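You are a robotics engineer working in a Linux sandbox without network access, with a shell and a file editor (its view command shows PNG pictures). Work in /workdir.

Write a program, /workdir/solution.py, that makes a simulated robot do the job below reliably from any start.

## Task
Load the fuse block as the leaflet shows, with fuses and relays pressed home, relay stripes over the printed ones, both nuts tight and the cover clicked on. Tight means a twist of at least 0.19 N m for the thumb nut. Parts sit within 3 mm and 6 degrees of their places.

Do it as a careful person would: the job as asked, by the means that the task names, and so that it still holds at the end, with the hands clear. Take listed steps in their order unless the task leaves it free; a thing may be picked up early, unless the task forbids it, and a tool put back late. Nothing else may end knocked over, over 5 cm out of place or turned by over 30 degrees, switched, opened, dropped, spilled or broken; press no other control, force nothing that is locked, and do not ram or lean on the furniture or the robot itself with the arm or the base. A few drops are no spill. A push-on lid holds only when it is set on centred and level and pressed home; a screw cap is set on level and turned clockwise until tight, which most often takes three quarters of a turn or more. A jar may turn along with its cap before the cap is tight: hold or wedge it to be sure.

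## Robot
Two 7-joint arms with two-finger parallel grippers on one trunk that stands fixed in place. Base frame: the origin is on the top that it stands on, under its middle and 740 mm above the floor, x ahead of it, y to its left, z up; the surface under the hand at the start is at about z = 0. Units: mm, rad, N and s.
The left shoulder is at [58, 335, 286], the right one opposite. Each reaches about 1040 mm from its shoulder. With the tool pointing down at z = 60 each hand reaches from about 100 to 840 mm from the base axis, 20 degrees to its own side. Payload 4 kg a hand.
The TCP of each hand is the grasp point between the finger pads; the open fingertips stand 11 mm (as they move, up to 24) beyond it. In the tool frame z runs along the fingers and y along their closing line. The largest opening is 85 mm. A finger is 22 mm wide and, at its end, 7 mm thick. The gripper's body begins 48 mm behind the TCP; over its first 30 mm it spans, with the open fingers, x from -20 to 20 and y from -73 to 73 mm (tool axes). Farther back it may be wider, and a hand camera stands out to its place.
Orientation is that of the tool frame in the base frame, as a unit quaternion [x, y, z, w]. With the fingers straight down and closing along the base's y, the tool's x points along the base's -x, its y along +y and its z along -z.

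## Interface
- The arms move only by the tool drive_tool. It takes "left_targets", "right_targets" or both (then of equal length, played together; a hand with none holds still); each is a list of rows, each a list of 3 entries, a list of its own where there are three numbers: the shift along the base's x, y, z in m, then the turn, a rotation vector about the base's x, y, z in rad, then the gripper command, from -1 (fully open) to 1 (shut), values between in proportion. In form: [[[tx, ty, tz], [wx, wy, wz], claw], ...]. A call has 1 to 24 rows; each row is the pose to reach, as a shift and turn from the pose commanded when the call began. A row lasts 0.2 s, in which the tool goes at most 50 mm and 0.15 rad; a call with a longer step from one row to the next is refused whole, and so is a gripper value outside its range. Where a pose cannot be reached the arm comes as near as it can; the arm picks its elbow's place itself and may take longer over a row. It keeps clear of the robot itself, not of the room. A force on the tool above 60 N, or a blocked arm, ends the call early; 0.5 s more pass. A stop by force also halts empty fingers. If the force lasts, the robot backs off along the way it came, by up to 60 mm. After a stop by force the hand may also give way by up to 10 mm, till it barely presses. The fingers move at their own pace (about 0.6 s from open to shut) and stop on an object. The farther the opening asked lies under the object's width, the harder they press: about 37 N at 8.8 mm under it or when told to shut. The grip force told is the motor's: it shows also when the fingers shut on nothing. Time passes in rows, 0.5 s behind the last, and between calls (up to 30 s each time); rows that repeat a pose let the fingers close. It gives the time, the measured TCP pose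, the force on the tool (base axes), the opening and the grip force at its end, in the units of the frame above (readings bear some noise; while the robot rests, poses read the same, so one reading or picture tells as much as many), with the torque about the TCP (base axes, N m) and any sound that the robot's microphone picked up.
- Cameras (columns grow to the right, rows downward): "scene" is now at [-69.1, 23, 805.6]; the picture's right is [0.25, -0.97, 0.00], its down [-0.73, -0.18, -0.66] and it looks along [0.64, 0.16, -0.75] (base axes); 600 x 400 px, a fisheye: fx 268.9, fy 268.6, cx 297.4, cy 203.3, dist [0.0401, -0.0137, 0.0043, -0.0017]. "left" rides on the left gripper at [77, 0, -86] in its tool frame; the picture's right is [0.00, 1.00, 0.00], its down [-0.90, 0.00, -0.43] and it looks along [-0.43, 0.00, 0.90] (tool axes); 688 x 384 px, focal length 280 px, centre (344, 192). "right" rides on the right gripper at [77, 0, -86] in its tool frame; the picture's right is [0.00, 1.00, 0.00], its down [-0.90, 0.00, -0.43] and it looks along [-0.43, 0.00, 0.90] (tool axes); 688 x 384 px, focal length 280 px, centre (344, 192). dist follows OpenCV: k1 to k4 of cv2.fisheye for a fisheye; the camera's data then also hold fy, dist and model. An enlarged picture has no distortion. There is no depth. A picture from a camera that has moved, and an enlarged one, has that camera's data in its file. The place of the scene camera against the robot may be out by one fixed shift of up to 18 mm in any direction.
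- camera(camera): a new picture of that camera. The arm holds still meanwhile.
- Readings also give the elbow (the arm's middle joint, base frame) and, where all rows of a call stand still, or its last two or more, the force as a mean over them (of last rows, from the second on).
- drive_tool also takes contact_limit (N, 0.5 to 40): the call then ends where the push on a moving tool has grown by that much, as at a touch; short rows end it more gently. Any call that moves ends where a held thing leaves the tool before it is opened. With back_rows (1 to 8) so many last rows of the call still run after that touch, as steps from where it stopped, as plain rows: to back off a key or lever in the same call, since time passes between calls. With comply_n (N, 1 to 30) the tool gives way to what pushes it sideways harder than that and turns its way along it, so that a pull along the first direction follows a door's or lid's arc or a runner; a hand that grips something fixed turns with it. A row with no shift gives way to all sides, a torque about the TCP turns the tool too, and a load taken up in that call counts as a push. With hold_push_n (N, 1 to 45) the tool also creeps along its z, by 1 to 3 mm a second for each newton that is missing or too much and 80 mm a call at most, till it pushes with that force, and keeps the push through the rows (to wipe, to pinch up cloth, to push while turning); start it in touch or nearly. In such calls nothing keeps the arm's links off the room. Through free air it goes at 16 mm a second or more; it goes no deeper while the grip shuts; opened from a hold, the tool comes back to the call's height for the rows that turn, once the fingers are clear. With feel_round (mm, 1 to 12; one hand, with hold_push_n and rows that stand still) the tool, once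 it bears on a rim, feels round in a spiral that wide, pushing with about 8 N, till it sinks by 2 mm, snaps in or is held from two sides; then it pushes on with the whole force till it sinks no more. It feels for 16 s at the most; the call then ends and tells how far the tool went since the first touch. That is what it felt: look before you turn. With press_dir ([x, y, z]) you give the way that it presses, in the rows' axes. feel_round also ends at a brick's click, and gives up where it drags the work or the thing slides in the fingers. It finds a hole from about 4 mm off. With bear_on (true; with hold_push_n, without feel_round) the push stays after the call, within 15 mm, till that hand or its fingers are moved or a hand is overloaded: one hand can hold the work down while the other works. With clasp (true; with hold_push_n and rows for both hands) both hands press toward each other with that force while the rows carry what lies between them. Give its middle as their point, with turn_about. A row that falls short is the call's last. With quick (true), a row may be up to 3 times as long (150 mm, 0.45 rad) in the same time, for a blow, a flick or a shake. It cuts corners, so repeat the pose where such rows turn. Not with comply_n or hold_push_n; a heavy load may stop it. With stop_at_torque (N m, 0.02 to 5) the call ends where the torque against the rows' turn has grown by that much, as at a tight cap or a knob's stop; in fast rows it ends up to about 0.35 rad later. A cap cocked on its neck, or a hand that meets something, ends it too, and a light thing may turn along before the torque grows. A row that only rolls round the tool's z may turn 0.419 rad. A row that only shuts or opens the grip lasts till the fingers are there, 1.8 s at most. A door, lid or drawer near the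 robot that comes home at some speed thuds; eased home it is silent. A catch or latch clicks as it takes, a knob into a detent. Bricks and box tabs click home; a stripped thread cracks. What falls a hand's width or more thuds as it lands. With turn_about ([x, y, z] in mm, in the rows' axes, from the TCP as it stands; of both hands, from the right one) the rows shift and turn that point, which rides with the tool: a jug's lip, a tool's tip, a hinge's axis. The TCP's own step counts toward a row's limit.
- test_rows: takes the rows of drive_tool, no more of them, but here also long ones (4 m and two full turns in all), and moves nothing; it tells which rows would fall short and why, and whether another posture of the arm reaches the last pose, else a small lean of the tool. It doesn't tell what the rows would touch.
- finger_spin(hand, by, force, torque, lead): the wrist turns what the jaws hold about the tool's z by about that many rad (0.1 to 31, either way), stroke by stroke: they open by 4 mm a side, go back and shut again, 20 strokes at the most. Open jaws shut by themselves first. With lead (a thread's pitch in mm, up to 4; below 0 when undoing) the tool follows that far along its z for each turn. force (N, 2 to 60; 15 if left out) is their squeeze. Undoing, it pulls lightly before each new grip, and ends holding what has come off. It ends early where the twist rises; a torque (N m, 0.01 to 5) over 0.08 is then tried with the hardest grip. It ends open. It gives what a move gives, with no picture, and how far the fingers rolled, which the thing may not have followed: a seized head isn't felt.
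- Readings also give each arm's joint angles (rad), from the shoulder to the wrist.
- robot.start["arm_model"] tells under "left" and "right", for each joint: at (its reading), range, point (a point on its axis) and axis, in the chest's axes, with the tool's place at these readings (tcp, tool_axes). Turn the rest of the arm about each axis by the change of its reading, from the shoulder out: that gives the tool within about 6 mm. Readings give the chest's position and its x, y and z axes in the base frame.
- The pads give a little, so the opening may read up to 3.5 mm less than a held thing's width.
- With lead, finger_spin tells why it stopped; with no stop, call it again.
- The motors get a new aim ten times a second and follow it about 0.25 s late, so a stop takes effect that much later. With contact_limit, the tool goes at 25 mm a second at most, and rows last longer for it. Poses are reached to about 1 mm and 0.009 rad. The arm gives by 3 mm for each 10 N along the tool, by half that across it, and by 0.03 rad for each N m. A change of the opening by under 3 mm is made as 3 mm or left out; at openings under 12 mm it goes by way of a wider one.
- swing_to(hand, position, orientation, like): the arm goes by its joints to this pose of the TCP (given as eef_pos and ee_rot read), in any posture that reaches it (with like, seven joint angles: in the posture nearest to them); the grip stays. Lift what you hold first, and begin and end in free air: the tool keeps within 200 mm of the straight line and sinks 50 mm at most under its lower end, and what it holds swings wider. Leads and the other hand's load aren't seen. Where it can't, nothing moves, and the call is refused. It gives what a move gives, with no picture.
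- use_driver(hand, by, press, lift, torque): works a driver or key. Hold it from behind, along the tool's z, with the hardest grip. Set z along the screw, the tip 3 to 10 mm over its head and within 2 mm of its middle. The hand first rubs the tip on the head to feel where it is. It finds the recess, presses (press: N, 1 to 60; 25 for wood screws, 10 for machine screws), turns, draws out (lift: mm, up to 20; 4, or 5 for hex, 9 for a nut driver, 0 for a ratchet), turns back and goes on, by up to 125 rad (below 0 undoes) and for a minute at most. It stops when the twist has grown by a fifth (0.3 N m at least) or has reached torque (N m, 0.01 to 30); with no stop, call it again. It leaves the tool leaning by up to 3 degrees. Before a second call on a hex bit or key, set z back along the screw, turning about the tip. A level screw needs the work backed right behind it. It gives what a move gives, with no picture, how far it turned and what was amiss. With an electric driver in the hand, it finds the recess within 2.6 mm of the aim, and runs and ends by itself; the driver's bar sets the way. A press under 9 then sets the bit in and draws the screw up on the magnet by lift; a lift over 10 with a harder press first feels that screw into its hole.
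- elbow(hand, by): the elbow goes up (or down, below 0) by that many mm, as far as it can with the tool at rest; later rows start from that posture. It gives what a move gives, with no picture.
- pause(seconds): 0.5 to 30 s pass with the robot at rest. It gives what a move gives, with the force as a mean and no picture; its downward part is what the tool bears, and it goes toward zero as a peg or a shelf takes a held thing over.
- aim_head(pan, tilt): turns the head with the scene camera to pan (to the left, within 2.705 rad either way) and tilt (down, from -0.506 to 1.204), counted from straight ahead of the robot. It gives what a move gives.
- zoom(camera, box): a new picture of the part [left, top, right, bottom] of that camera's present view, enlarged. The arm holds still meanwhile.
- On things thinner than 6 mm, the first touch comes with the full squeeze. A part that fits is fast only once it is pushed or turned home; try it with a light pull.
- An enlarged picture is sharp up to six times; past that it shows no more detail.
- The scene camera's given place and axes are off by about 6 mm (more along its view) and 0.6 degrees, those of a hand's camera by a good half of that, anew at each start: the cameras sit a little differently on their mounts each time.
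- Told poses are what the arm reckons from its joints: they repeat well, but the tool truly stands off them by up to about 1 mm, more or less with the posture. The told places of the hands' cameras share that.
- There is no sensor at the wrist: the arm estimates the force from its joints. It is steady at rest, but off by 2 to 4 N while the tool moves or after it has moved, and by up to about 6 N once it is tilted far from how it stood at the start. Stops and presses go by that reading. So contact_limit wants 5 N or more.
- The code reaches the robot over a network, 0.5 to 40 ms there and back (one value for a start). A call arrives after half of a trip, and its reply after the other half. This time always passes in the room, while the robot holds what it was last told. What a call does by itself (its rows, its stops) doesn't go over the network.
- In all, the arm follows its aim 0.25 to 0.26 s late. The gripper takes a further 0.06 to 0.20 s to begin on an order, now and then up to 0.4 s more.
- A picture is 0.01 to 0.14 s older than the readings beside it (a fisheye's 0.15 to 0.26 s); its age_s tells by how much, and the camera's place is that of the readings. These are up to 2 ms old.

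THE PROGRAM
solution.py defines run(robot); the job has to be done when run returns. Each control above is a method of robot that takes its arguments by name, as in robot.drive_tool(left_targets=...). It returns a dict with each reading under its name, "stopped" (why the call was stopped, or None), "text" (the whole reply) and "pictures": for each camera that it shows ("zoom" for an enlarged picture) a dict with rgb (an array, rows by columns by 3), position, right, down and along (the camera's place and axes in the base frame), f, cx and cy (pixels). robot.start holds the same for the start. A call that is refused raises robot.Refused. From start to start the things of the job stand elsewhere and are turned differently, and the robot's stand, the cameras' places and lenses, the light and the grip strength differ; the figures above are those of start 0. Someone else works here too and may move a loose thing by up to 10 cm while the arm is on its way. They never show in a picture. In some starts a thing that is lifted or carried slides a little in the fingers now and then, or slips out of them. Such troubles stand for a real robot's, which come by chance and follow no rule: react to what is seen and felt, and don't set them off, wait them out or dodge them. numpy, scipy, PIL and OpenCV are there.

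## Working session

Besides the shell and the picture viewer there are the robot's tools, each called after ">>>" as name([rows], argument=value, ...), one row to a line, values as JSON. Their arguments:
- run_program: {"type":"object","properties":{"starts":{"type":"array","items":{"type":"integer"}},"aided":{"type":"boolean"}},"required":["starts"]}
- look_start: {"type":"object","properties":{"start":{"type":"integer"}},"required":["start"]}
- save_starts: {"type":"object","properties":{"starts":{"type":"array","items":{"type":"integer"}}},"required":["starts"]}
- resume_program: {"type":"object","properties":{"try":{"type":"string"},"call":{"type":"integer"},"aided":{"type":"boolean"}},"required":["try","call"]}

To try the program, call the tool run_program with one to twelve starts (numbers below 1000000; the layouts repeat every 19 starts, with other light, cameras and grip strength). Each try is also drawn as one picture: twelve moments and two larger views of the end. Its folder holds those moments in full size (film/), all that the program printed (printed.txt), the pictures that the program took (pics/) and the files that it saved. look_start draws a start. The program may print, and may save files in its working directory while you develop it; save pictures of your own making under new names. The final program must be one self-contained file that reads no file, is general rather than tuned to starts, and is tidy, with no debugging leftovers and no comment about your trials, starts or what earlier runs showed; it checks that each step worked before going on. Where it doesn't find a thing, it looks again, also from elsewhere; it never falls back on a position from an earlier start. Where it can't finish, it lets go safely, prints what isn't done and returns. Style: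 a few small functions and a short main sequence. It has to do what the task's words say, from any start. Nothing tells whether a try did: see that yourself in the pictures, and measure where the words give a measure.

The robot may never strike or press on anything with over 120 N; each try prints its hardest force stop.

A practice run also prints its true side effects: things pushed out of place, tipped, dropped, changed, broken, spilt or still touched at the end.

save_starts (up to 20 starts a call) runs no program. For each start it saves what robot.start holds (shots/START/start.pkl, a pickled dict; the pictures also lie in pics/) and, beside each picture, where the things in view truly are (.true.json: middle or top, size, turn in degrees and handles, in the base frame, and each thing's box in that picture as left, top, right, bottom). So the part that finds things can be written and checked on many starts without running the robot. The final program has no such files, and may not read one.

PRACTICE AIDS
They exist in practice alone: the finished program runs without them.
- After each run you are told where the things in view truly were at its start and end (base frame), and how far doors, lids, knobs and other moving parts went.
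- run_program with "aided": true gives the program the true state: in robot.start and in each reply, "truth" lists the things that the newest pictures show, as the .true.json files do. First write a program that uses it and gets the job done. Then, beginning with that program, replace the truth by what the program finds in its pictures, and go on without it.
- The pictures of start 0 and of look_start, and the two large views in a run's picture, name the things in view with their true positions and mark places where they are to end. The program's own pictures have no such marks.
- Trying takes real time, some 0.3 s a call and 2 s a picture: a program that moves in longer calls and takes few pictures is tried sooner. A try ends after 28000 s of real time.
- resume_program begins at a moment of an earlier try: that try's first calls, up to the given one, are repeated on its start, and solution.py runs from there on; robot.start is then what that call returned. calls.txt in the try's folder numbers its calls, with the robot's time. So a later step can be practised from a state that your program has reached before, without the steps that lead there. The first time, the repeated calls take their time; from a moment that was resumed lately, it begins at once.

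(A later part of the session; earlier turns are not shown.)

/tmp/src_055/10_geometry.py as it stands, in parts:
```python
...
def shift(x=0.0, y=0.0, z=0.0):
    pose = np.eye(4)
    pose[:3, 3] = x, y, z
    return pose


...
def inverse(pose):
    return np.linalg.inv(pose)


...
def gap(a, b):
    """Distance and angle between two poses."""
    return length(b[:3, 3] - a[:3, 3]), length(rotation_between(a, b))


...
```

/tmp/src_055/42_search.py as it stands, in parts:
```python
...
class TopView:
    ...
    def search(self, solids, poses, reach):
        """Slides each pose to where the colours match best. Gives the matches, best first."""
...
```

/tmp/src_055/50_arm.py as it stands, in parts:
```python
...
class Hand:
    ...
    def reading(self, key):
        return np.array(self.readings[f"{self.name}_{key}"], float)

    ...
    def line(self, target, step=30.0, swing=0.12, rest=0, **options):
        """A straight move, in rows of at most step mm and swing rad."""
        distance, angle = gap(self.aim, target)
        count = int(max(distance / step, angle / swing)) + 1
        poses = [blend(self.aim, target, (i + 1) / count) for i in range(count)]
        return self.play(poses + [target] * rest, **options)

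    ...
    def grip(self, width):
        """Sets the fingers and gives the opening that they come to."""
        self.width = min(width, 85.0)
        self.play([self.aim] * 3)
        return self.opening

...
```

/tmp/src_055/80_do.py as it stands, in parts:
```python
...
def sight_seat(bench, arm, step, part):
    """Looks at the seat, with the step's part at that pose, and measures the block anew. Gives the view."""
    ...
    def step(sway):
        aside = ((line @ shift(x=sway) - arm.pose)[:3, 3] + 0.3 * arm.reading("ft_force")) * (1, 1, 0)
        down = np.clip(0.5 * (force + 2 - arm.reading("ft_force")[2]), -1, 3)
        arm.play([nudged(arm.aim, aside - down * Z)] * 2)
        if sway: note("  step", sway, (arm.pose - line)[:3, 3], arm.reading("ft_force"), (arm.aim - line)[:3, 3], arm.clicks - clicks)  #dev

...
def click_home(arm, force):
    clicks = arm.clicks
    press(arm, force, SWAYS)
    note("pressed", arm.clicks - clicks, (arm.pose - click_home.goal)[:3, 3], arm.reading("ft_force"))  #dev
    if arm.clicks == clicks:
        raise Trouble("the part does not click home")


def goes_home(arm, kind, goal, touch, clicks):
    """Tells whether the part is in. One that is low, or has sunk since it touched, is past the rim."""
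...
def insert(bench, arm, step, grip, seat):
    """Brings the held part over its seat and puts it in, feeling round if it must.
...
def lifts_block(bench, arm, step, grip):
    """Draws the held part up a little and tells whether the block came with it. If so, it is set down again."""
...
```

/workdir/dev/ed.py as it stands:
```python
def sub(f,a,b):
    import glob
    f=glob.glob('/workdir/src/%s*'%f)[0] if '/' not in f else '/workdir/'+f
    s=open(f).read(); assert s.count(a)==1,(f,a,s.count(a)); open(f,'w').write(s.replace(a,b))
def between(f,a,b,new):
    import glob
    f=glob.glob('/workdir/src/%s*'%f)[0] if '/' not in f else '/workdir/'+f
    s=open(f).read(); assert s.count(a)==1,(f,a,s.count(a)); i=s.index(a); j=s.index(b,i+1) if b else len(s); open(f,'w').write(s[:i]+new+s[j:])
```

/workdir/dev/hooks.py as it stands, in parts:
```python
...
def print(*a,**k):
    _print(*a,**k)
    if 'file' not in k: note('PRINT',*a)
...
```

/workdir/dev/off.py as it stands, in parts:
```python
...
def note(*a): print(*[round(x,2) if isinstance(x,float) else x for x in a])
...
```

```bash
cd /workdir; awk '/PLAN relay 1/{f=1} f' runs/055_start102/log.txt | cut -c1-200 | head -32
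```

```text
[619|1121] PLAN relay 1 left w 27.7 m 6 z [-0. -0. -1.] landing None
[628|1137] pick d068 q 0.82 at [ 300.6 -330.4   13.7] up [1. 0. 0.] 1 [ 1.  0. -0.]
[634|1146] swing refused
[641|1152] swing refused
[653|1169] in hand d069 q 0.73 at [ 199.  -300.1  138.2] up [1. 0. 0.] [-1.2  1.4 -0.   0.1 -0.7 -0.1]
[656|1172] take [ 0.08  0.04 -0.1 ]
[667|1193] block d070 q 0.84 [-0.2 -1.5  0.5  0.1 -0.1 -0.1]
[667|1193] in hand d071 q 0.69 at [357.5  36.8  82.7] up [0. 0. 1.] [-1.3 -1.  -0.   0.6  1.1 -0.2]
[670|1199]   call right drive_tool stopped in row 12 (right hand): CONTACT
[674|1202] touch 7.45 [-0.36 -0.72  6.85] [ 0.3  0.8 -1.1]
[675|1202] block d072 q 0.82 [ 1.5 -0.1 -0.3  0.3 -0.1 -0.2]
[675|1202] in hand d073 q 0.51 at [356.6  37.6  45.1] up [0. 0. 1.] [-2.2 -0.2 -0.1  0.1 -0.4  0. ]
[678|1207]   call right drive_tool stopped in row 6 (right hand): CONTACT
[682|1210] touch 11.46 [ 0.53 -0.33 10.66] [ 1.   1.2 -0.7]
[683|1221]   call right drive_tool the right tool went since the first touch: [-7.9, -0.7, -1.8]
[683|1221] felt [-7.27 -0.93  8.66] [ 0.6 -8.3  9.2]
[685|1222] block d074 q 0.35 [18.3 -2.4 -4.6  0.2  0.1 -0.9]
[685|1222] PRINT relay 1: the block is no longer there
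[687|1230] swing off [200.03  40.02 154.98] [212.2  40.3 161.3] [ 1.21  0.39  0.    1.91  0.    0.84 -1.21] [ 1.2   0.39  0.02  1.88  0.01  0.87 -1.17]
[688|1231]   call right drive_tool stopped in row 4 (right hand): the held thing left the tool; the commanded pose is now the measured one
[695|1243] find 0.17
[695|1243] survey d075 [ 138.1   46.9    0.    -0.    -0.  -167.6] cpu 52.61
[699|1255] spots 336@247,25 267@241,48 184@223,103
[706|1270] examine d076 q 0.44 at [236.6  31.5  25.1] up [0. 0. 1.] 620.46 0.69816476 False
[708|1274] located d077 q 0.7 at [229.   36.5  39.4] up [0. 0. 1.] 768.56 0.69565195 12.88 0.99 [ 0.2  -0.13  0.97]
[712|1279] examine d078 q 0.4 at [236.8  29.3  25. ] up [0. 0. 1.] 665.9 0.6990662 False
[714|1284] located d079 q 0.66 at [228.3  36.6  39.8] up [0. 0. 1.] 829.14 0.6999645 13.33 0.94 [ 0.19 -0.15  0.97]
[718|1289] examine d080 q 0.27 at [220.3 103.1  13. ] up [-0. -0. -1.] -181.98 -0.23538682 True
[718|1289] spots 761@238,-362 561@360,-375 210@246,34 67@42,50 22@403,-521 2@310,-521 -176@415,-555 -224@238,-468
[723|1302] examine d081 q 0.76 at [ 238.8 -362.7   13.8] up [1. 0. 0.] 532.95 0.7962261 True
[723|1302] PLAN relay 1 right w 27.7 m 6 z [-0.24 -0.09 -0.97] landing (array([ 299., -299.,   14.]), array([1., 0., 0.]))
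[727|1314] pick d082 q 0.73 at [ 238.  -362.7   13.8] up [1. 0. 0.] 1 [1. 0. 0.]
```

```bash
cd /workdir && cat > dev/gates.py <<'E'
import re,glob,collections,numpy as np
D=collections.defaultdict(list)
for f in sorted(glob.glob('runs/04[678]_*/log.txt')+glob.glob('runs/05[035]_*/log.txt')):
    if '048_start67' in f or '047_start52' in f: continue
    cur=None; seq=[]
    def flush():
        if cur and seq: D[cur].append((f.split('/')[1],list(seq)))
    for l in open(f):
        if '] PLAN' in l:
            flush(); seq=[]; n=re.search(r'PLAN (.*?) (left|right)',l).group(1)
            cur='relay' if 'relay' in n else 'cover' if 'cover' in n else 'fuse' if re.search(r'fuse \d',n) else None
        m=re.search(r'\] touch ([-\d.]+) \[([^\]]*)\]',l)
        if m: seq.append(('t',float(m.group(1)),float(m.group(2).split()[2])))
        m=re.search(r'\] felt \[([^\]]*)\]',l)
        if m: seq.append(('f',*[round(float(x),1) for x in m.group(1).split()]))
        m=re.search(r'\] pressed (\d) \[([^\]]*)\]',l)
        if m: seq.append(('p',int(m.group(1)),float(m.group(2).split()[2])))
        m=re.search(r'\] in hand .* \[([^\]]*)\]$',l)
        if m: seq.append(('h',float(m.group(1).split()[2])))
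    flush()
for k,v in D.items():
    direct=[];other=[]
    for r,s in v:
        t=[x for x in s if x[0]!='h']
        if not t: continue
        (direct if len(t)<=2 and t[0][0]=='t' and (len(t)==1 or t[1][:2]==('p',1)) else other).append((r,s,t))
    a=np.array([t[0][1:] for _,_,t in direct]); print(k,len(direct),len(other),'touch',np.percentile(a[:,0],[0,5,50,95,100]).round(1),'after',np.percentile(a[:,1],[0,5,50,95,100]).round(1))
    for r,s,t in sorted(other,key=lambda e:e[2][0][2]):
        i=s.index(t[0]); print('  ',r[4:].replace('start',''),'h%.1f'%s[i-1][1],' '.join(x[0]+','.join('%.1f'%y for y in x[1:]) for x in t)[:150])
E
python3 dev/gates.py
```

```text
relay 97 68 touch [ 2.9  3.6  6.1 11.6 39.1] after [ 0.5  1.8  3.7  7.5 39.1]
   81 h0.0 p0.0,-12.0
   80 h0.0 p0.0,5.7
   63 h0.3 t6.3,6.3 t6.1,3.7 p1.0,-0.5
   92 h-0.1 t7.6,6.4 t9.1,8.1 f-1.1,-0.5,4.3
   102 h-0.0 t7.5,6.8 t11.5,10.7 f-7.3,-0.9,8.7
   77 h-0.1 t6.5,6.9 t9.8,8.8 f0.6,-1.2,5.8 p1.0,5.0
   83 h-0.0 t7.2,7.2 t11.1,4.3 p1.0,-0.2
   48 h0.1 t8.0,8.0 t6.0,3.8 p1.0,-3.0
   61 h0.1 t8.2,8.2 t6.1,5.3 p1.0,0.1
   60 h0.2 t8.2,8.2 t10.8,4.2 p1.0,0.1
   70 h-0.0 t8.2,8.2 t8.0,4.1 p1.0,0.4
   82 h-0.0 t8.2,8.2 t7.7,4.3 p1.0,-0.2
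   76 h-0.0 t8.3,8.3 t7.8,4.2 p1.0,-0.1
   86 h-4.0 t8.7,8.5 t7.8,3.5 p1.0,-0.2
   61 h-0.6 t8.6,8.5 t5.5,3.6 p1.0,0.7
   70 h-7.0 t8.7,8.6 t6.6,3.4 p1.0,-0.3
   68 h-0.3 t8.4,8.6 t4.6,3.8 p1.0,-0.6
   54 h-0.5 t8.9,8.7 t8.4,4.6 p1.0,-0.6
   89 h-0.0 t8.7,8.7 t5.7,3.9 p1.0,-0.5
   95 h0.0 t8.7,8.7 t7.5,3.4 p1.0,-0.3
   83 h-0.0 t8.7,8.7 t7.8,4.0 p1.0,-0.4
   48 h-0.6 t8.8,8.8 t5.6,3.9 p1.0,-1.6
   73 h-0.8 t8.8,8.8 t6.0,4.6 p1.0,-0.0
   71 h-0.7 t8.8,8.8 t7.6,3.4 p1.0,-0.5
   49 h-0.5 t9.2,8.9 t11.3,11.2 f0.5,-0.5,4.4 p1.0,-1.7
   73 h-0.2 t9.0,9.0 t6.2,5.6 p1.0,0.4
   78 h-0.0 t9.1,9.1 t7.8,3.6 p1.0,-0.3
   88 h0.0 t9.1,9.1 t5.7,4.2 p1.0,-0.4
   72 h-0.7 t9.1,9.1 t5.9,3.7 p1.0,-0.6
   79 h-0.0 t9.1,9.2 t11.1,11.1 f0.2,0.8,3.5 p1.0,-0.3
   71 h-0.0 t9.2,9.2 t6.7,4.4 p1.0,-0.5
   63 h-0.7 t9.4,9.4 t6.6,3.9 p1.0,-0.1
   89 h-0.0 t9.4,9.4 t6.1,3.3 p1.0,0.0
   91 h-3.4 t9.5,9.5 t11.1,11.1 f-5.5,9.1,6.2 p0.0,-0.4 p1.0,1.4
   96 h-0.0 t9.5,9.5 t6.6,3.6 p1.0,0.1
   59 h-0.6 t9.5,9.5 t6.6,2.7 p1.0,-1.3
   55 h-0.6 t9.5,9.5 t10.7,4.0 p1.0,-1.2
   82 h-0.0 t9.6,9.6 t6.3,4.8 p1.0,0.1
   104 h-0.0 t9.5,9.6 t5.2,3.8 p1.0,0.1
   99 h-0.0 t9.7,9.7 t7.3,3.9 p1.0,-0.4
   101 h-0.0 t10.5,9.7 t5.6,3.9 p1.0,0.5
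   106 h-0.0 t9.7,9.7 t4.9,3.7 p1.0,0.1
   62 h-0.6 t9.7,9.7 t10.3,4.9 p1.0,-0.0
   80 h-0.0 t10.1,9.8 t8.0,4.3 p1.0,-0.2
   104 h-0.0 t9.9,9.9 t11.1,11.1 f1.0,1.3,4.1 p1.0,-0.0
   68 h-7.8 t9.9,9.9 t11.1,11.1 f0.8,1.1,4.0 p1.0,-0.0
   71 h-0.8 t10.4,9.9 t6.2,3.8 p1.0,1.1
   77 h-0.0 t9.9,9.9 t6.0,3.3 p1.0,-0.6
   97 h-0.0 t9.9,9.9 t6.6,3.3 p1.0,-0.2
   54 h-0.8 t10.0,10.0 t5.6,3.0 p1.0,-0.3
   100 h-0.0 t10.1,10.1 t7.5,3.8 p1.0,-0.4
   91 h-0.0 t10.4,10.1 t6.6,4.5 p1.0,0.3
   86 h-0.0 t10.3,10.3 t10.8,11.2 f-0.5,-0.7,4.0 p1.0,-0.4
   97 h-0.0 t10.5,10.3 t7.4,4.5 p1.0,-0.2
   88 h-0.0 t10.3,10.3 t5.7,4.4 p1.0,0.3
   93 h-0.0 t10.2,10.3 t10.9,10.9 f0.9,0.2,3.6 p1.0,-0.5
   87 h-0.0 t10.4,10.4 t7.8,3.7 p1.0,-0.7
   98 h-0.0 t10.6,10.4 t8.7,3.6 p1.0,-0.3
   90 h-0.0 t10.7,10.4 t7.5,4.3 p1.0,-0.0
   59 h-1.1 t10.4,10.4 t7.8,4.2 p1.0,-0.1
   96 h-0.0 t10.8,10.8 t6.0,2.7 p1.0,-0.0
   82 h-0.0 t11.0,11.0 t6.5,3.6 p1.0,-0.4
   98 h-0.1 t11.5,11.2 t6.4,5.0 p1.0,2.0
   99 h-0.1 t11.6,11.5 t10.9,10.9 f-0.0,-0.7,3.9 p1.0,-0.5
   85 h-0.0 t12.1,12.1 t6.5,3.6 p1.0,0.2
   81 h0.5 t13.1,12.9 t11.0,10.6 f-1.8,0.6,3.0 p1.0,-0.9
   102 h-0.0 t13.1,13.2 t11.1,11.0 f-3.2,-2.2,5.3 p1.0,-3.3
   94 h-0.0 t17.9,16.0 t11.0,10.6 f-0.1,0.2,6.5
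fuse 440 30 touch [ 2.2  4.2  6.7 10.  14.9] after [0.9 2.2 4.2 6.4 7.7]
   86 h0.0 t5.7,1.9 p0.0,1.1
   54 h-7.2 t4.2,3.7 p0.0,10.0
   63 h-6.7 t7.6,7.5 p0.0,2.0
   79 h-0.0 t10.4,8.8 t13.1,11.7 f-1.4,0.5,8.8 t10.8,9.6 t12.7,11.5 f-1.0,-0.3,9.2 t22.1,18.1 t11.9,11.9 f-0.6,3.3,4.2 p1.0,-2.3
   60 h-0.3 t9.5,9.2 t7.6,5.9 p1.0,1.9
   49 h-0.1 t9.3,9.3 t7.1,5.4 p1.0,-1.8
   102 h-0.0 t10.5,9.4 t11.4,10.4 f-1.2,-0.9,7.9 p1.0,5.6
   72 h-0.3 t10.3,10.2 t5.4,4.4 p1.0,-0.5
   76 h0.0 t10.5,10.4 t12.7,12.2 f0.5,-1.8,4.4 p1.0,-0.8
   79 h-2.3 t11.5,11.5 t8.5,4.1 p1.0,-1.2
   107 h0.0 t11.8,11.8 t8.8,3.7 p1.0,-1.4
   64 h-0.3 t12.3,12.2 t6.7,3.5 p1.0,-0.3
   77 h-1.0 t12.5,12.3 t7.8,3.9 p1.0,-1.6
   98 h0.0 t14.1,14.0 t7.2,4.2 p1.0,-1.0
   99 h-0.0 t14.2,14.2 t6.8,3.7 p1.0,-1.0
   76 h-0.0 t14.3,14.2 t7.8,3.7 p1.0,-0.7
   107 h-0.0 t14.2,14.2 t8.0,3.9 p1.0,-0.8
   96 h-0.0 t14.6,14.5 t8.3,3.3 p1.0,-0.9
   54 h-0.5 t14.6,14.6 t6.2,6.5 p1.0,4.8
   75 h-0.0 t15.3,15.2 t8.1,4.2 p1.0,-0.8
   87 h-0.0 t15.8,15.8 t9.2,3.4 p1.0,-1.5
   102 h-0.0 t16.1,16.1 t6.4,3.7 p1.0,-0.9
   49 h-0.6 t16.3,16.3 t5.9,3.6 p1.0,4.0
   107 h2.7 t16.4,16.4 t6.3,4.9 p1.0,-0.5
   83 h-0.0 t16.5,16.5 t6.3,4.8 p1.0,-0.7
   80 h-0.0 t16.6,16.6 t6.8,4.3 p1.0,0.1
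   64 h-0.3 t16.9,16.6 t6.5,4.1 p1.0,0.2
   78 h-0.0 t16.9,16.9 t7.1,3.9 p1.0,-0.7
   94 h-0.0 t17.4,17.3 t6.3,3.8 p1.0,-0.8
   84 h-0.0 t17.5,17.4 t8.4,3.3 p1.0,-0.9
cover 40 6 touch [0.3 0.7 1.6 2.5 3.6] after [0.3 0.7 1.6 2.5 2.7]
   73 h-0.7 t4.2,4.3 t7.0,6.6 f-3.8,7.3,3.0 p1.0,1.9
   68 h-0.2 t6.4,4.4 t6.8,6.6 f0.8,5.0,5.6 t4.2,4.2 t7.1,6.7 f0.1,2.7,6.0 t13.6,13.2 t6.6,6.7 f0.1,0.7,6.0 t7.7,7.7 t8.2,1.1 p1.0,-3.5
   83 h-0.1 t7.1,4.5 p0.0,4.4
   48 h-0.3 t5.6,5.2 t6.9,6.3 f-0.1,4.5,2.3 p1.0,0.7
   109 h-4.6 t7.8,7.8 t2.3,1.5 p1.0,-0.4
   62 h-2.9 t8.7,8.6 t7.6,7.2 f1.0,-1.2,-2.3 p1.0,-3.6
```

```bash
cd /workdir && cat src/80_do.py
```

```text
# ---------------------------------------------------------------- handling parts

Placing = namedtuple("Placing", "arm seat grip clicks")    # with the clicks that the arm had heard before
SWAYS = (0, 1.5, -1.5, -3, 0, 3, 0)


def squeeze(arm, kind, grip):
    """Shuts the fingers on a part with full force."""
    if abs(arm.grip(grip.width - 12) - grip.width) > 4:
        raise Trouble("the fingers missed the part")
    arm.load = balls(place(inverse(grip.tool), kind.corners), 0)


def release(arm, width, away=50.0):
    """Opens the fingers a little and draws them back."""
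    arm.grip(width + 11)
    arm.load = arm.load[:0]
    arm.line(arm.aim @ shift(z=-away))


def approach(bench, kind, plan):
    """Measures a resting part from close by, and brings the fingers down to it."""
    arm, grip, sighting = plan.arm, plan.grip, plan.sighting
    bench.blocked.append(plan.pose @ grip.tool)
    arm.other.park()
    arm.width = grip.width + 2 * plan.margin
    arm.travel(shift(z=55) @ plan.pose @ grip.tool)
    middle, yaw = place(plan.pose, kind.middle), 120 / kind.size
    views = [arm.look(middle, 50 + kind.size)]
    pose, quality = measure(kind, plan.pose, views, (2.5, 2.5, 0.5, 0.3, 0.3, yaw), None, arm.fingers())
    if sighting.level or quality < 0.55:
        screens = arm.fingers()
        arm.line(shift(z=15) @ arm.aim @ shift(x=-40))
        views.append(arm.look(middle, 50 + kind.size))
        pose, quality = measure(kind, plan.pose, views, (3, 3, 5, 2 * yaw, 2 * yaw, yaw), None, screens)
    note_fit("pick", kind, pose, views[0], quality, len(views), pose[2, :3])  #dev
    if quality < (0.45 if sighting.trust < 1 else 0.3):
        raise Trouble("the part is no longer there")
    goal = (pose if quality > 0.45 else plan.pose) @ grip.tool
    arm.go(shift(z=42) @ goal)
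    arm.line(goal, step=5, contact_limit=8)
    if gap(arm.pose, goal)[0] > (3.5 if grip.width else 9):
        raise Trouble("the fingers came down on something")


def pick(bench, kind, plan):
    """Grips a resting part."""
    approach(bench, kind, plan)
    squeeze(plan.arm, kind, plan.grip)
    bench.blocked.pop()


def drag(bench, kind, plan):
    """Slides a part over the table, with the fingertips pressed on it."""
    arm = plan.arm
    approach(bench, kind, plan)
    arm.push(10, 5, press_dir=[0, 0, -1])
    if height_over(arm, plan.pose @ plan.grip.tool) < -5:
        raise Trouble("the fingers missed the part")
    note("drag", arm.pose[:3, 3], arm.reading("ft_force"))  #dev
    arm.line(nudged(arm.aim, (plan.landing - plan.pose)[:3, 3]), step=4, hold_push_n=10, press_dir=[0, 0, -1])
    note("dragged", arm.pose[:3, 3], arm.reading("ft_force"))  #dev
    arm.line(shift(z=50) @ arm.aim)


def put_down(arm, tool):
    """Lowers the held part on to the table."""
    arm.travel(shift(z=20) @ tool)
    arm.line(shift(z=-1) @ tool, step=2, contact_limit=6)
    arm.grip(arm.opening + 12)
    arm.load = arm.load[:0]
    arm.line(shift(z=50) @ arm.aim)


def in_hand(kind, tool, grip, view, screens, ways):
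    """Where a held part truly is. It may have tipped, and moved along one of these axes of the tool.

    One picture can hardly tell the axes apart, but a part that has moved far has slid outward.
    """
    best = (None, -1.0)
    for tip, far, way in product((0, 14, -14), (0, 7, 14, -7), ways):
        guess = tool @ shift(*far * way + 15 * Z) @ turn(Y * tip * DEG) @ shift(z=-15) @ inverse(grip.tool)
        spread = (*0.15 + 2.4 * way + 1.4 * Y, 0.7, 70 / kind.size, 0.7)
        pose, quality = measure(kind, guess, [view], spread, tool, screens)
        aside, _, out = np.abs(place(inverse(tool) @ pose @ grip.tool, 15 * Z) - 15 * Z)
        doubt = 0.12 * bool(tip) + 0.01 * min(out, 8) + 0.05 * max(aside - 3.5, 0) * (len(ways) - 1)
        best = max(best, (pose, quality - doubt), key=lambda each: each[1])
        if best[1] > 0.62 and aside < 4:
            break
    note_fit("in hand", kind, best[0], view, best[1], (grip.tool @ inverse(tool) @ best[0]), screens=screens)  #dev
    if best[1] < 0.35:
        raise Trouble("the part is not where it should be in the fingers")
    return best[0]


def by_stripe(pose, view):
    """The relay's pose, turned so that its stripe lies on the white."""
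    stripe = np.linspace((-11, 10.5, 26), (11, 10.5, 26), 12)
    return max((pose @ spin(angle) for angle in (0, 90, 180, 270)),
               key=lambda each: np.median(sample(view.rgb, view.project(place(each, stripe))[None])))


def hand_over(bench, giver, step, grip):
    """Passes a lying part to the other hand, which takes it by its top. Gives that hand's grip."""
    taker, kind = giver.other, step.kind
    pose = meeting(bench, giver, step, grip, giver.pose[:3, 3])
    if pose is None:
        raise Trouble("the hands cannot meet")
    giver.travel(pose @ grip.tool)
    options = [take for take in takes(bench, taker, step, grip.tool)
               if taker.posture(pose @ take.tool, hand_balls(take.width + 14), giver.joints) is not None]
    if not options:
        raise Trouble("the hands cannot meet")
    take = options[0]
    taker.width = take.width + 14
    taker.travel(pose @ shift(z=45) @ take.tool)
    view = taker.look(place(pose, kind.middle), 80)
    pose = in_hand(kind, giver.pose, grip, view, giver.fingers() + taker.fingers(), [Z])
    if kind is RELAY:
        pose = by_stripe(pose, view)
    taker.line(pose @ shift(z=45) @ take.tool)
    taker.line(pose @ shift(z=25) @ take.tool)
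    taker.line(pose @ take.tool, step=5, contact_limit=8)
    if gap(taker.pose, pose @ take.tool)[0] > 4:
        taker.line(pose @ shift(z=45) @ take.tool)
        raise Trouble("the hands touched")
    note("take", (inverse(pose @ take.tool) @ taker.pose)[:3, 3])  #dev
    take = Grip(inverse(pose) @ taker.pose, take.width)
    squeeze(taker, kind, take)
    release(giver, grip.width)
    giver.park()
    return take


def sight_seat(bench, arm, step, part):
    """Looks at the seat, with the step's part at that pose, and measures the block anew. Gives the view."""
    point, solids = step.seat[:3, 3], BLOCK + bench.parts(step)
    screens = arm.fingers() + arm.other.fingers() + screens_of(step.kind.solids, part)
    view = arm.look(place(bench.block @ step.seat, step.kind.middle), 90 + step.kind.size)
    pose, quality = fit_block(solids, [view], bench.block, screens, point)
    if quality < 0.7:
        farther = bench.search_block(solids, [view], bench.block, 18, range(-9, 10, 3), screens)
        pose, quality = farther if farther[1] > quality + 0.1 else (pose, quality)
    note_block(bench, pose, view, quality, screens, solids)  #dev
    if quality < 0.45:
        raise Trouble("the block is no longer there")
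    bench.block = shift(*place(pose, point) - place(levelled(pose), point)) @ levelled(pose)
    return view


def take_aim(bench, arm, step, grip, on_rim=False):
    """Measures the block and the held part in one picture. Gives the grip as it truly is.

    One picture cannot tell how deep the part sits in the fingers; resting on the rim does.
    """
    view = sight_seat(bench, arm, step, arm.pose @ inverse(grip.tool))
    if on_rim:
        error = (arm.pose @ inverse(grip.tool) - bench.block @ step.seat)[2, 3] - step.kind.rim
        grip = Grip(shift(z=np.clip(error, -4.5, 6)) @ grip.tool, grip.width)
    tool = inverse(in_hand(step.kind, arm.pose, grip, view, arm.fingers(), [X] if on_rim else [X, Z])) @ arm.pose
    if step.kind.press and place(tool, fingertip(grip.width) * Z)[2] > step.kind.corners[:, 2].max() - 5:
        raise Trouble("the part has slid too far out of the fingers")
    return Grip(tool, grip.width)


def height_over(arm, goal):
    return (arm.pose - goal)[2, 3]


def press(arm, force, sways=()):
    """Pushes the held part down till it clicks, or up to the force; then sways it by so many mm in turn.

    Under load the arm gives sideways, which would tip the part, so each step steers the tool back.
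    """
    line, clicks = arm.pose, arm.clicks

    def step(sway):
        aside = ((line @ shift(x=sway) - arm.pose)[:3, 3] + 0.3 * arm.reading("ft_force")) * (1, 1, 0)
        down = np.clip(0.5 * (force + 2 - arm.reading("ft_force")[2]), -1, 3)
        arm.play([nudged(arm.aim, aside - down * Z)] * 2)
        if sway: note("  step", sway, (arm.pose - line)[:3, 3], arm.reading("ft_force"), (arm.aim - line)[:3, 3], arm.clicks - clicks)  #dev

    for _ in range(12):
        if arm.clicks == clicks and arm.reading("ft_force")[2] < force:
            step(0)
    for sway in sways:
        if arm.clicks == clicks:
            step(sway)
    arm.line(nudged(arm.aim, (arm.pose - arm.aim)[:3, 3]))


def click_home(arm, force):
    clicks = arm.clicks
    press(arm, force, SWAYS)
    note("pressed", arm.clicks - clicks, (arm.pose - click_home.goal)[:3, 3], arm.reading("ft_force"))  #dev
    if arm.clicks == clicks:
        raise Trouble("the part does not click home")


def goes_home(arm, kind, goal, touch, clicks):
    """Tells whether the part is in. One that is low, or has sunk since it touched, is past the rim."""
    past_rim = height_over(arm, goal) < max(kind.gate, min(touch, kind.rim + 2) - 2.5)
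    click_home.goal = goal  #dev
    if past_rim and kind.press and arm.clicks == clicks:
        click_home(arm, kind.press)
    return past_rim or arm.clicks > clicks


def goes_in(arm, kind, goal, start):
    """Lowers the part from the start height and pushes it. Tells whether it is in."""
    clicks = arm.clicks
    arm.line(shift(z=start) @ goal, step=4, rest=1, contact_limit=9)
    if height_over(arm, goal) < start + 4:
        arm.line(shift(z=-3) @ goal, step=2, contact_limit=6)
    touch = height_over(arm, goal)
    if 2 < touch < start + 4:
        press(arm, 11)
    note("touch", touch, (arm.pose - goal)[:3, 3], arm.reading("ft_force"))  #dev
    if height_over(arm, goal) > kind.rim + 9:
        raise Trouble("something lies in the way")
    return goes_home(arm, kind, goal, touch, clicks)


def insert(bench, arm, step, grip, seat):
    """Brings the held part over its seat and puts it in, feeling round if it must.

    Once it is over its seat it counts as placed, till a look says otherwise.
    """
    kind, clicks = step.kind, arm.clicks
    hover = 58 - seat[2, 3] - kind.corners[:, 2].min()
    arm.carry(shift(z=hover) @ bench.block @ seat @ grip.tool)
    bench.placed[step] = Placing(arm, seat, grip, clicks)
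    for _ in range(4):
        grip = take_aim(bench, arm, step, grip)
        goal = bench.block @ seat @ grip.tool
        arm.go(shift(z=hover) @ goal)
        if goes_in(arm, kind, goal, min(kind.rim + 14, hover)):
            return
        grip = take_aim(bench, arm, step, grip, on_rim=True)
        goal = bench.block @ seat @ grip.tool
        arm.line(shift(z=5) @ arm.aim, step=3)
        if goes_in(arm, kind, goal, height_over(arm, goal)):
            return
        arm.push(11, feel_round=3)
        note("felt", (arm.pose - goal)[:3, 3], arm.reading("ft_force"))  #dev
        if goes_home(arm, kind, goal, 0, clicks):
            return
        arm.line(shift(z=hover - height_over(arm, goal)) @ arm.aim, step=8)
    raise Trouble("the part does not go in")


def seat_height(bench, arm, step):
    """How far above its seat the step's part is seen to sit. One that is half way in may lean."""
    view = sight_seat(bench, arm, step, bench.block @ step.seat)
    kind, seat = step.kind, bench.block @ step.seat
    screens = bench.loaded(step) + arm.fingers() + screens_of(BLOCK[:2], bench.block)
    pose, quality = measure(kind, seat, [view], (0.1, 0.1, 3, 0.1, 0.1, 0.1), None, screens)
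    if quality < 0.5:
        guesses = [seat @ shift(z=-6) @ turn(Y * tip * DEG) @ shift(z=12) for tip in (0, 12, -12, 24, -24)]
        leaning = [measure(kind, guess, [view], (1, 1, 0.2, 1, 4, 1), seat, screens) for guess in guesses]
        options = [(pose, quality)] + [(each, share - 0.25) for each, share in leaning]
        pose, quality = max(options, key=lambda each: each[1])
    note_fit("seated", kind, pose, view, quality, inverse(seat) @ pose, screens=screens)  #dev
    if quality < 0.4:
        del bench.placed[step]
        bench.lost.append(seat[:3, 3] * (1, 1, 0))
        raise Trouble("the part is not in its seat")
    return (pose - seat)[2, 3]


def seat_part(bench, arm, step, grip):
    """Seats the held part and lets go of it."""
    angle = seating(bench, arm, step, grip)
    if angle is None:
        raise Trouble("the seat is out of reach")
    insert(bench, arm, step, grip, step.seat @ spin(angle))
    release(arm, grip.width, 45)


def finish(bench, step):
    """Checks a placed part by its click, or else by sight.

    One that is not in is gripped anew, to be pressed home or taken out.
    """
    arm, seat, grip, clicks = bench.placed[step]
    kind, above = step.kind, shift(z=45) @ seat @ grip.tool
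    if kind.press and arm.clicks > clicks:
        return
    if gap(arm.pose, bench.block @ above)[0] > 25:
        arm.width = grip.width + 11
        arm.travel(bench.block @ above)
    height = seat_height(bench, arm, step)
    if kind.press or height > 3:
        placing = bench.placed.pop(step)
        arm.line(bench.block @ above)
        arm.line(shift(z=max(height, 0) - 44) @ bench.block @ above, step=5, contact_limit=8)
        squeeze(arm, kind, grip)
        bench.placed[step] = placing
        if not kind.press:
            raise Trouble("the part is stuck half way")
        click_home.goal = bench.block @ seat @ grip.tool  #dev
        click_home(arm, kind.press + 6)
        release(arm, grip.width, 45)
    if kind is NUT:
        tighten(bench, step)


def lifts_block(bench, arm, step, grip):
    """Draws the held part up a little and tells whether the block came with it. If so, it is set down again."""
    low, block = arm.aim, bench.block
    arm.line(shift(z=25) @ low, step=4)
    with suppress(Trouble):
        sight_seat(bench, arm, step, arm.pose @ inverse(grip.tool))
        if gap(bench.block @ step.seat, block @ step.seat)[0] < 6:
            return False
    note("lifts block", (bench.block - block)[:3, 3], arm.reading("ft_force"))  #dev
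    bench.block = block
    arm.line(low, step=3, contact_limit=15)
    return True


def withdraw(bench, step):
    """Takes a part that is still held off its seat. One that sticks fast is left there for another try."""
    arm, seat, grip, _ = bench.placed[step]
    if height_over(arm, bench.block @ seat @ grip.tool) < step.kind.rim and lifts_block(bench, arm, step, grip):
        release(arm, grip.width, 45)
    else:
        del bench.placed[step]


def stroke(arm, block, step, flip):
    """Turns a nut by one stroke while pushing on it. Gives how far the hand sank meanwhile."""
    arm.line(block @ on_nut(step, flip, STROKE), step=6, swing=0.14)
    if arm.grip(14) < 21:
        raise Trouble("the fingers missed the nut")
    arm.line(block @ on_nut(step, flip, STROKE, -6))
    before = arm.pose
    push = arm.reading("ft_force")[2]  #dev
    arm.line(block @ on_nut(step, flip, -STROKE, -6), swing=0.07, rest=1)
    sunk = -height_over(arm, before)
    note("stroke", sunk, height_over(arm, arm.aim), push, arm.reading("ft_force"), arm.reading("moment")[2], arm.other.reading("ft_force"))  #dev
    arm.grip(35)
    return sunk


def tighten(bench, step):
    """Screws a nut down while the other hand holds the block.

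    The pads slide on the nut only at a twist well over the one asked for, and as they slide the
    hand's push makes it sink. The nut is tight when they go on doing so, long after it is seen to be down.
    """
    arm, flip, hold = teamwork(bench, step)
    arm.other.park()
    arm.width, arm.other.width = 35, 0
    arm.travel(bench.block @ on_nut(step, flip, 0, 45))
    arm.other.travel(hold)
    arm.other.push(25, 8, press_dir=[0, 0, -1], bear_on=True)
    note("holder", arm.other.name, flip, arm.other.pose[:3, 3] - hold[:3, 3], arm.other.reading("ft_force"))  #dev
    block, down, slid = shift(), 0, 0
    for _ in range(18):
        arm.line(bench.block @ on_nut(step, flip, 0, 40))
        down += seat_height(bench, arm, step) < -4.5
        if down > 3 and slid > 1:
            arm.other.line(shift(z=40) @ arm.other.aim)
            return
        block = bench.block if gap(block @ step.seat, bench.block @ step.seat)[0] > 3.5 else block
        arm.line(block @ on_nut(step, flip, STROKE, 25))
        slid = slid + 1 if np.median([stroke(arm, block, step, flip) for _ in range(6)]) > 1.5 else 0
        arm.line(shift(z=25) @ arm.aim)
    raise Trouble("the nut does not come tight")
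```

```bash
cd /workdir && cat src/25_job.py && cat src/90_main.py && cat dev/mk.sh
```

```text
# ---------------------------------------------------------------- the job

class Kind:
    """A sort of part.

    rests are its axes that may point up while it lies loose, turns the angles at which it fits
    its seat, and tips the level on it down to which the fingers reach when they seat it. If it
    misses its way in, it comes to rest rim mm above its seat; below gate mm it is surely in.
    press is the force that clicks it home.
    """

    def __init__(self, solids, rests, turns, tips, rim, gate, press=0):
        self.solids, self.rests, self.turns = solids, rests, turns
        self.tips, self.rim, self.gate, self.press = tips, rim, gate, press
        self.corners = np.vstack([solid.corners for solid in solids])
        self.middle, self.colour = solids[0].corners.mean(0), solids[0].colour
        self.size = np.ptp(self.corners, axis=0).max()


class Step:
    """A part with its seat on the block. A nut goes on down its thread from there."""

    def __init__(self, name, kind, seat, thread=0):
        self.name, self.kind, self.seat = name, kind, seat
        solids = [Solid(solid.colour, place(seat, solid.corners) - thread * Z) for solid in kind.solids]
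        self.showing = [solid for solid in solids if solid.corners[:, 2].max() > 24 and kind is not COVER]


FUSE_ORDER = ["yellow", "red", "green", "blue", "yellow", "orange", "green", "red", "blue"]
FUSE = {colour: Kind(fuse_solids(colour), (X, Y, Z, -Z), (0, 180), 11, 12, 8.5, 24) for colour in FUSE_ORDER}
RELAY = Kind(RELAY_SOLIDS, (X, Y, Z, -X, -Y, -Z), (0,), 14, 11, 6.3, 26)
LINK = Kind(LINK_SOLIDS, (Z, Y, -Z), (0, 180), 4, 17, 9)
NUT = Kind(NUT_SOLIDS, (Z, X, -Z), (0, 90, 180, 270), 3, 9, 5)
PULLER = Kind(PULLER_SOLIDS, (Z, X, Y), (0, 180), 24, 13, 7)
COVER = Kind(COVER_SOLIDS, (Z, Y, -Z), (0, 180), 12, 7, 4, 30)

STAGES = [
    [Step(f"{colour} fuse {i + 1}", FUSE[colour], shift(*SLOTS[i], 22.5))
     for i, colour in enumerate(FUSE_ORDER)],
    [Step(f"relay {i + 1}", RELAY, shift(*at, 21)) for i, at in enumerate(SOCKETS)],
    [Step("main link", LINK, shift(*np.mean(STUDS, 0), 28))],
    [Step(f"nut {i + 1}", NUT, shift(*at, 36), 6) for i, at in enumerate(STUDS)],
    [Step("fuse puller", PULLER, shift(98, -31, 7))],
    [Step("cover", COVER, shift(-12, -31, 20))],
]


# ---------------------------------------------------------------- the sequence

def attempt(bench, step):
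    """Fetches and seats one part. Tells whether it is in; it may only have got to a better place."""
    bench.survey()
    if step not in bench.placed:
        plan = choose(bench, step)
        note_plan(step, plan)  #dev
        arm, grip = plan.arm, plan.grip
        if not grip.width:
            drag(bench, step.kind, plan)
            return False
        pick(bench, step.kind, plan)
        if plan.landing is not None:
            put_down(arm, plan.landing @ grip.tool)
            return False
        if upward(plan.pose)[2] < 1:
            arm, grip = arm.other, hand_over(bench, arm, step, grip)
        seat_part(bench, arm, step, grip)
    finish(bench, step)
    return True


def lay_down(bench, arm):
    """Lays what the hand holds on bare table."""
    shape, room = arm.shape, max(50, length(arm.load[:, :2]).max() + 10)
    for point, angle in product(free_spots(bench, arm.aim[:3, 3], room), range(0, 360, 45)):
        tool = raised(frame(point - 50 * Z, -Z, heading(angle * DEG)), shape, 0)
        if arm.reaches(tool, shape):
            return put_down(arm, tool)


def let_go(bench):
    """Frees the hands, an empty one first, and parks them."""
    for arm in sorted(bench.arms, key=lambda arm: len(arm.load)):
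        with suppress(Trouble):
            if arm.holding:
                lay_down(bench, arm)
            elif gap(arm.pose, arm.parking)[0] > 10:
                release(arm, arm.opening, 40)
            arm.park()


def recover(bench, step):
    """Clears up after a failed try, and notes where a part may have fallen."""
    bench.lost += [arm.aim[:3, 3] * (1, 1, 0) for arm in bench.arms if len(arm.load)]
    if step in bench.placed and bench.placed[step].arm.holding:
        with suppress(Trouble):
            withdraw(bench, step)
    let_go(bench)


def complete(bench, stage):
    """Does the steps of a stage in turn, and comes back to those that fail. Tells whether all are done."""
    for step, _ in product(stage * 2, range(8)):
        try:
            if step not in bench.seated and attempt(bench, step):
                bench.seated.append(step)
        except Trouble as trouble:
            print(f"{step.name}: {trouble}")
            recover(bench, step)
    return all(step in bench.seated for step in stage)


def run(robot):
    bench = Bench(robot)
    try:
        bench.calibrate()
        all(complete(bench, stage) for stage in STAGES)
    except Trouble as trouble:
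        print(trouble)
    let_go(bench)
    missing = [step.name for stage in STAGES for step in stage if step not in bench.seated]
    print("Not done: " + ", ".join(missing) if missing else "The fuse block is loaded.")
#!/bin/bash
# mk.sh final | mk.sh - | mk.sh extra1.py,extra2.py
cd /workdir; python3 - "$@" <<'P'
import sys; sys.path.insert(0,'dev')
from common import source
a=sys.argv[1]
if a=='final': s=source()
else: s=source(dev=True)+open('dev/hooks.py').read()+''.join(open('dev/'+f).read() for f in a.split(',') if f!='-')
open('solution.py','w').write(s.rstrip()+'\n'); compile(s,'solution.py','exec'); print(len(s.splitlines()),'lines')
P
```

```bash
cd /workdir && PYTHONPATH=dev python3 - <<'P'
from ed import *
old='''def lifts_block(bench, arm, step, grip):
    """Draws the held part up a little and tells whether the block came with it. If so, it is set down again."""
    low, block = arm.aim, bench.block
    arm.line(shift(z=25) @ low, step=4)
    with suppress(Trouble):
        sight_seat(bench, arm, step, arm.pose @ inverse(grip.tool))
        if gap(bench.block @ step.seat, block @ step.seat)[0] < 6:
            return False
    note("lifts block", (bench.block - block)[:3, 3], arm.reading("ft_force"))  #dev
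    bench.block = block
    arm.line(low, step=3, contact_limit=15)
    return True


'''
new='''def lifts_block(bench, arm, step, grip):
    """Draws the held part up a little and tells whether the block came with it. If so, it is set down again."""
    with suppress(Trouble):
        sight_seat(bench, arm, step, arm.pose @ inverse(grip.tool))
    low, block = arm.aim, bench.block
    arm.line(shift(z=25) @ low, step=4)
    with suppress(Trouble):
        sight_seat(bench, arm, step, arm.pose @ inverse(grip.tool))
        if gap(bench.block @ step.seat, block @ step.seat)[0] < 6:
            return False
    note("lifts block", (bench.block - block)[:3, 3], arm.reading("ft_force"))  #dev
    bench.block = block
    arm.line(low, step=3, contact_limit=15)
    return True


'''
sub('80',old,'')
sub('80','def insert(bench, arm, step, grip, seat):',new+'def insert(bench, arm, step, grip, seat):')
sub('80','''        if goes_home(arm, kind, goal, 0, clicks):
            return
        arm.line(shift(z=hover''','''        if goes_home(arm, kind, goal, 0, clicks):
            return
        if kind.press and lifts_block(bench, arm, step, grip):
            return click_home(arm, kind.press)
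        arm.line(shift(z=hover''')
sub('25','(0,), 14, 11, 6.3, 26)','(0,), 14, 11, 7.4, 26)')
P
cat dev/gates.py; grep -n "felt" runs/05[0-5]/log.txt | wc -l; grep -h "felt" runs/05[0-5]/log.txt | head -40; ls runs | tail -40
```

```text
import re,glob,collections,numpy as np
D=collections.defaultdict(list)
for f in sorted(glob.glob('runs/04[678]_*/log.txt')+glob.glob('runs/05[035]_*/log.txt')):
    if '048_start67' in f or '047_start52' in f: continue
    cur=None; seq=[]
    def flush():
        if cur and seq: D[cur].append((f.split('/')[1],list(seq)))
    for l in open(f):
        if '] PLAN' in l:
            flush(); seq=[]; n=re.search(r'PLAN (.*?) (left|right)',l).group(1)
            cur='relay' if 'relay' in n else 'cover' if 'cover' in n else 'fuse' if re.search(r'fuse \d',n) else None
        m=re.search(r'\] touch ([-\d.]+) \[([^\]]*)\]',l)
        if m: seq.append(('t',float(m.group(1)),float(m.group(2).split()[2])))
        m=re.search(r'\] felt \[([^\]]*)\]',l)
        if m: seq.append(('f',*[round(float(x),1) for x in m.group(1).split()]))
        m=re.search(r'\] pressed (\d) \[([^\]]*)\]',l)
        if m: seq.append(('p',int(m.group(1)),float(m.group(2).split()[2])))
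        m=re.search(r'\] in hand .* \[([^\]]*)\]$',l)
        if m: seq.append(('h',float(m.group(1).split()[2])))
    flush()
for k,v in D.items():
    direct=[];other=[]
    for r,s in v:
        t=[x for x in s if x[0]!='h']
        if not t: continue
        (direct if len(t)<=2 and t[0][0]=='t' and (len(t)==1 or t[1][:2]==('p',1)) else other).append((r,s,t))
    a=np.array([t[0][1:] for _,_,t in direct]); print(k,len(direct),len(other),'touch',np.percentile(a[:,0],[0,5,50,95,100]).round(1),'after',np.percentile(a[:,1],[0,5,50,95,100]).round(1))
    for r,s,t in sorted(other,key=lambda e:e[2][0][2]):
        i=s.index(t[0]); print('  ',r[4:].replace('start',''),'h%.1f'%s[i-1][1],' '.join(x[0]+','.join('%.1f'%y for y in x[1:]) for x in t)[:150])
0
050_start78
050_start79
050_start80
050_start81
050_start82
050_start83
050_start84
050_start85
051_start80
052_start76
052_start80
052_start83
052_start85
053_start86
053_start87
053_start88
053_start89
053_start90
053_start91
053_start92
053_start93
053_start94
053_start95
053_start96
053_start97
054_start86
054_start91
054_start96
055_start100
055_start101
055_start102
055_start103
055_start104
055_start105
055_start106
055_start107
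055_start108
055_start109
055_start98
055_start99grep: runs/05[0-5]/log.txt: No such file or directory
grep: runs/05[0-5]/log.txt: No such file or directory
```

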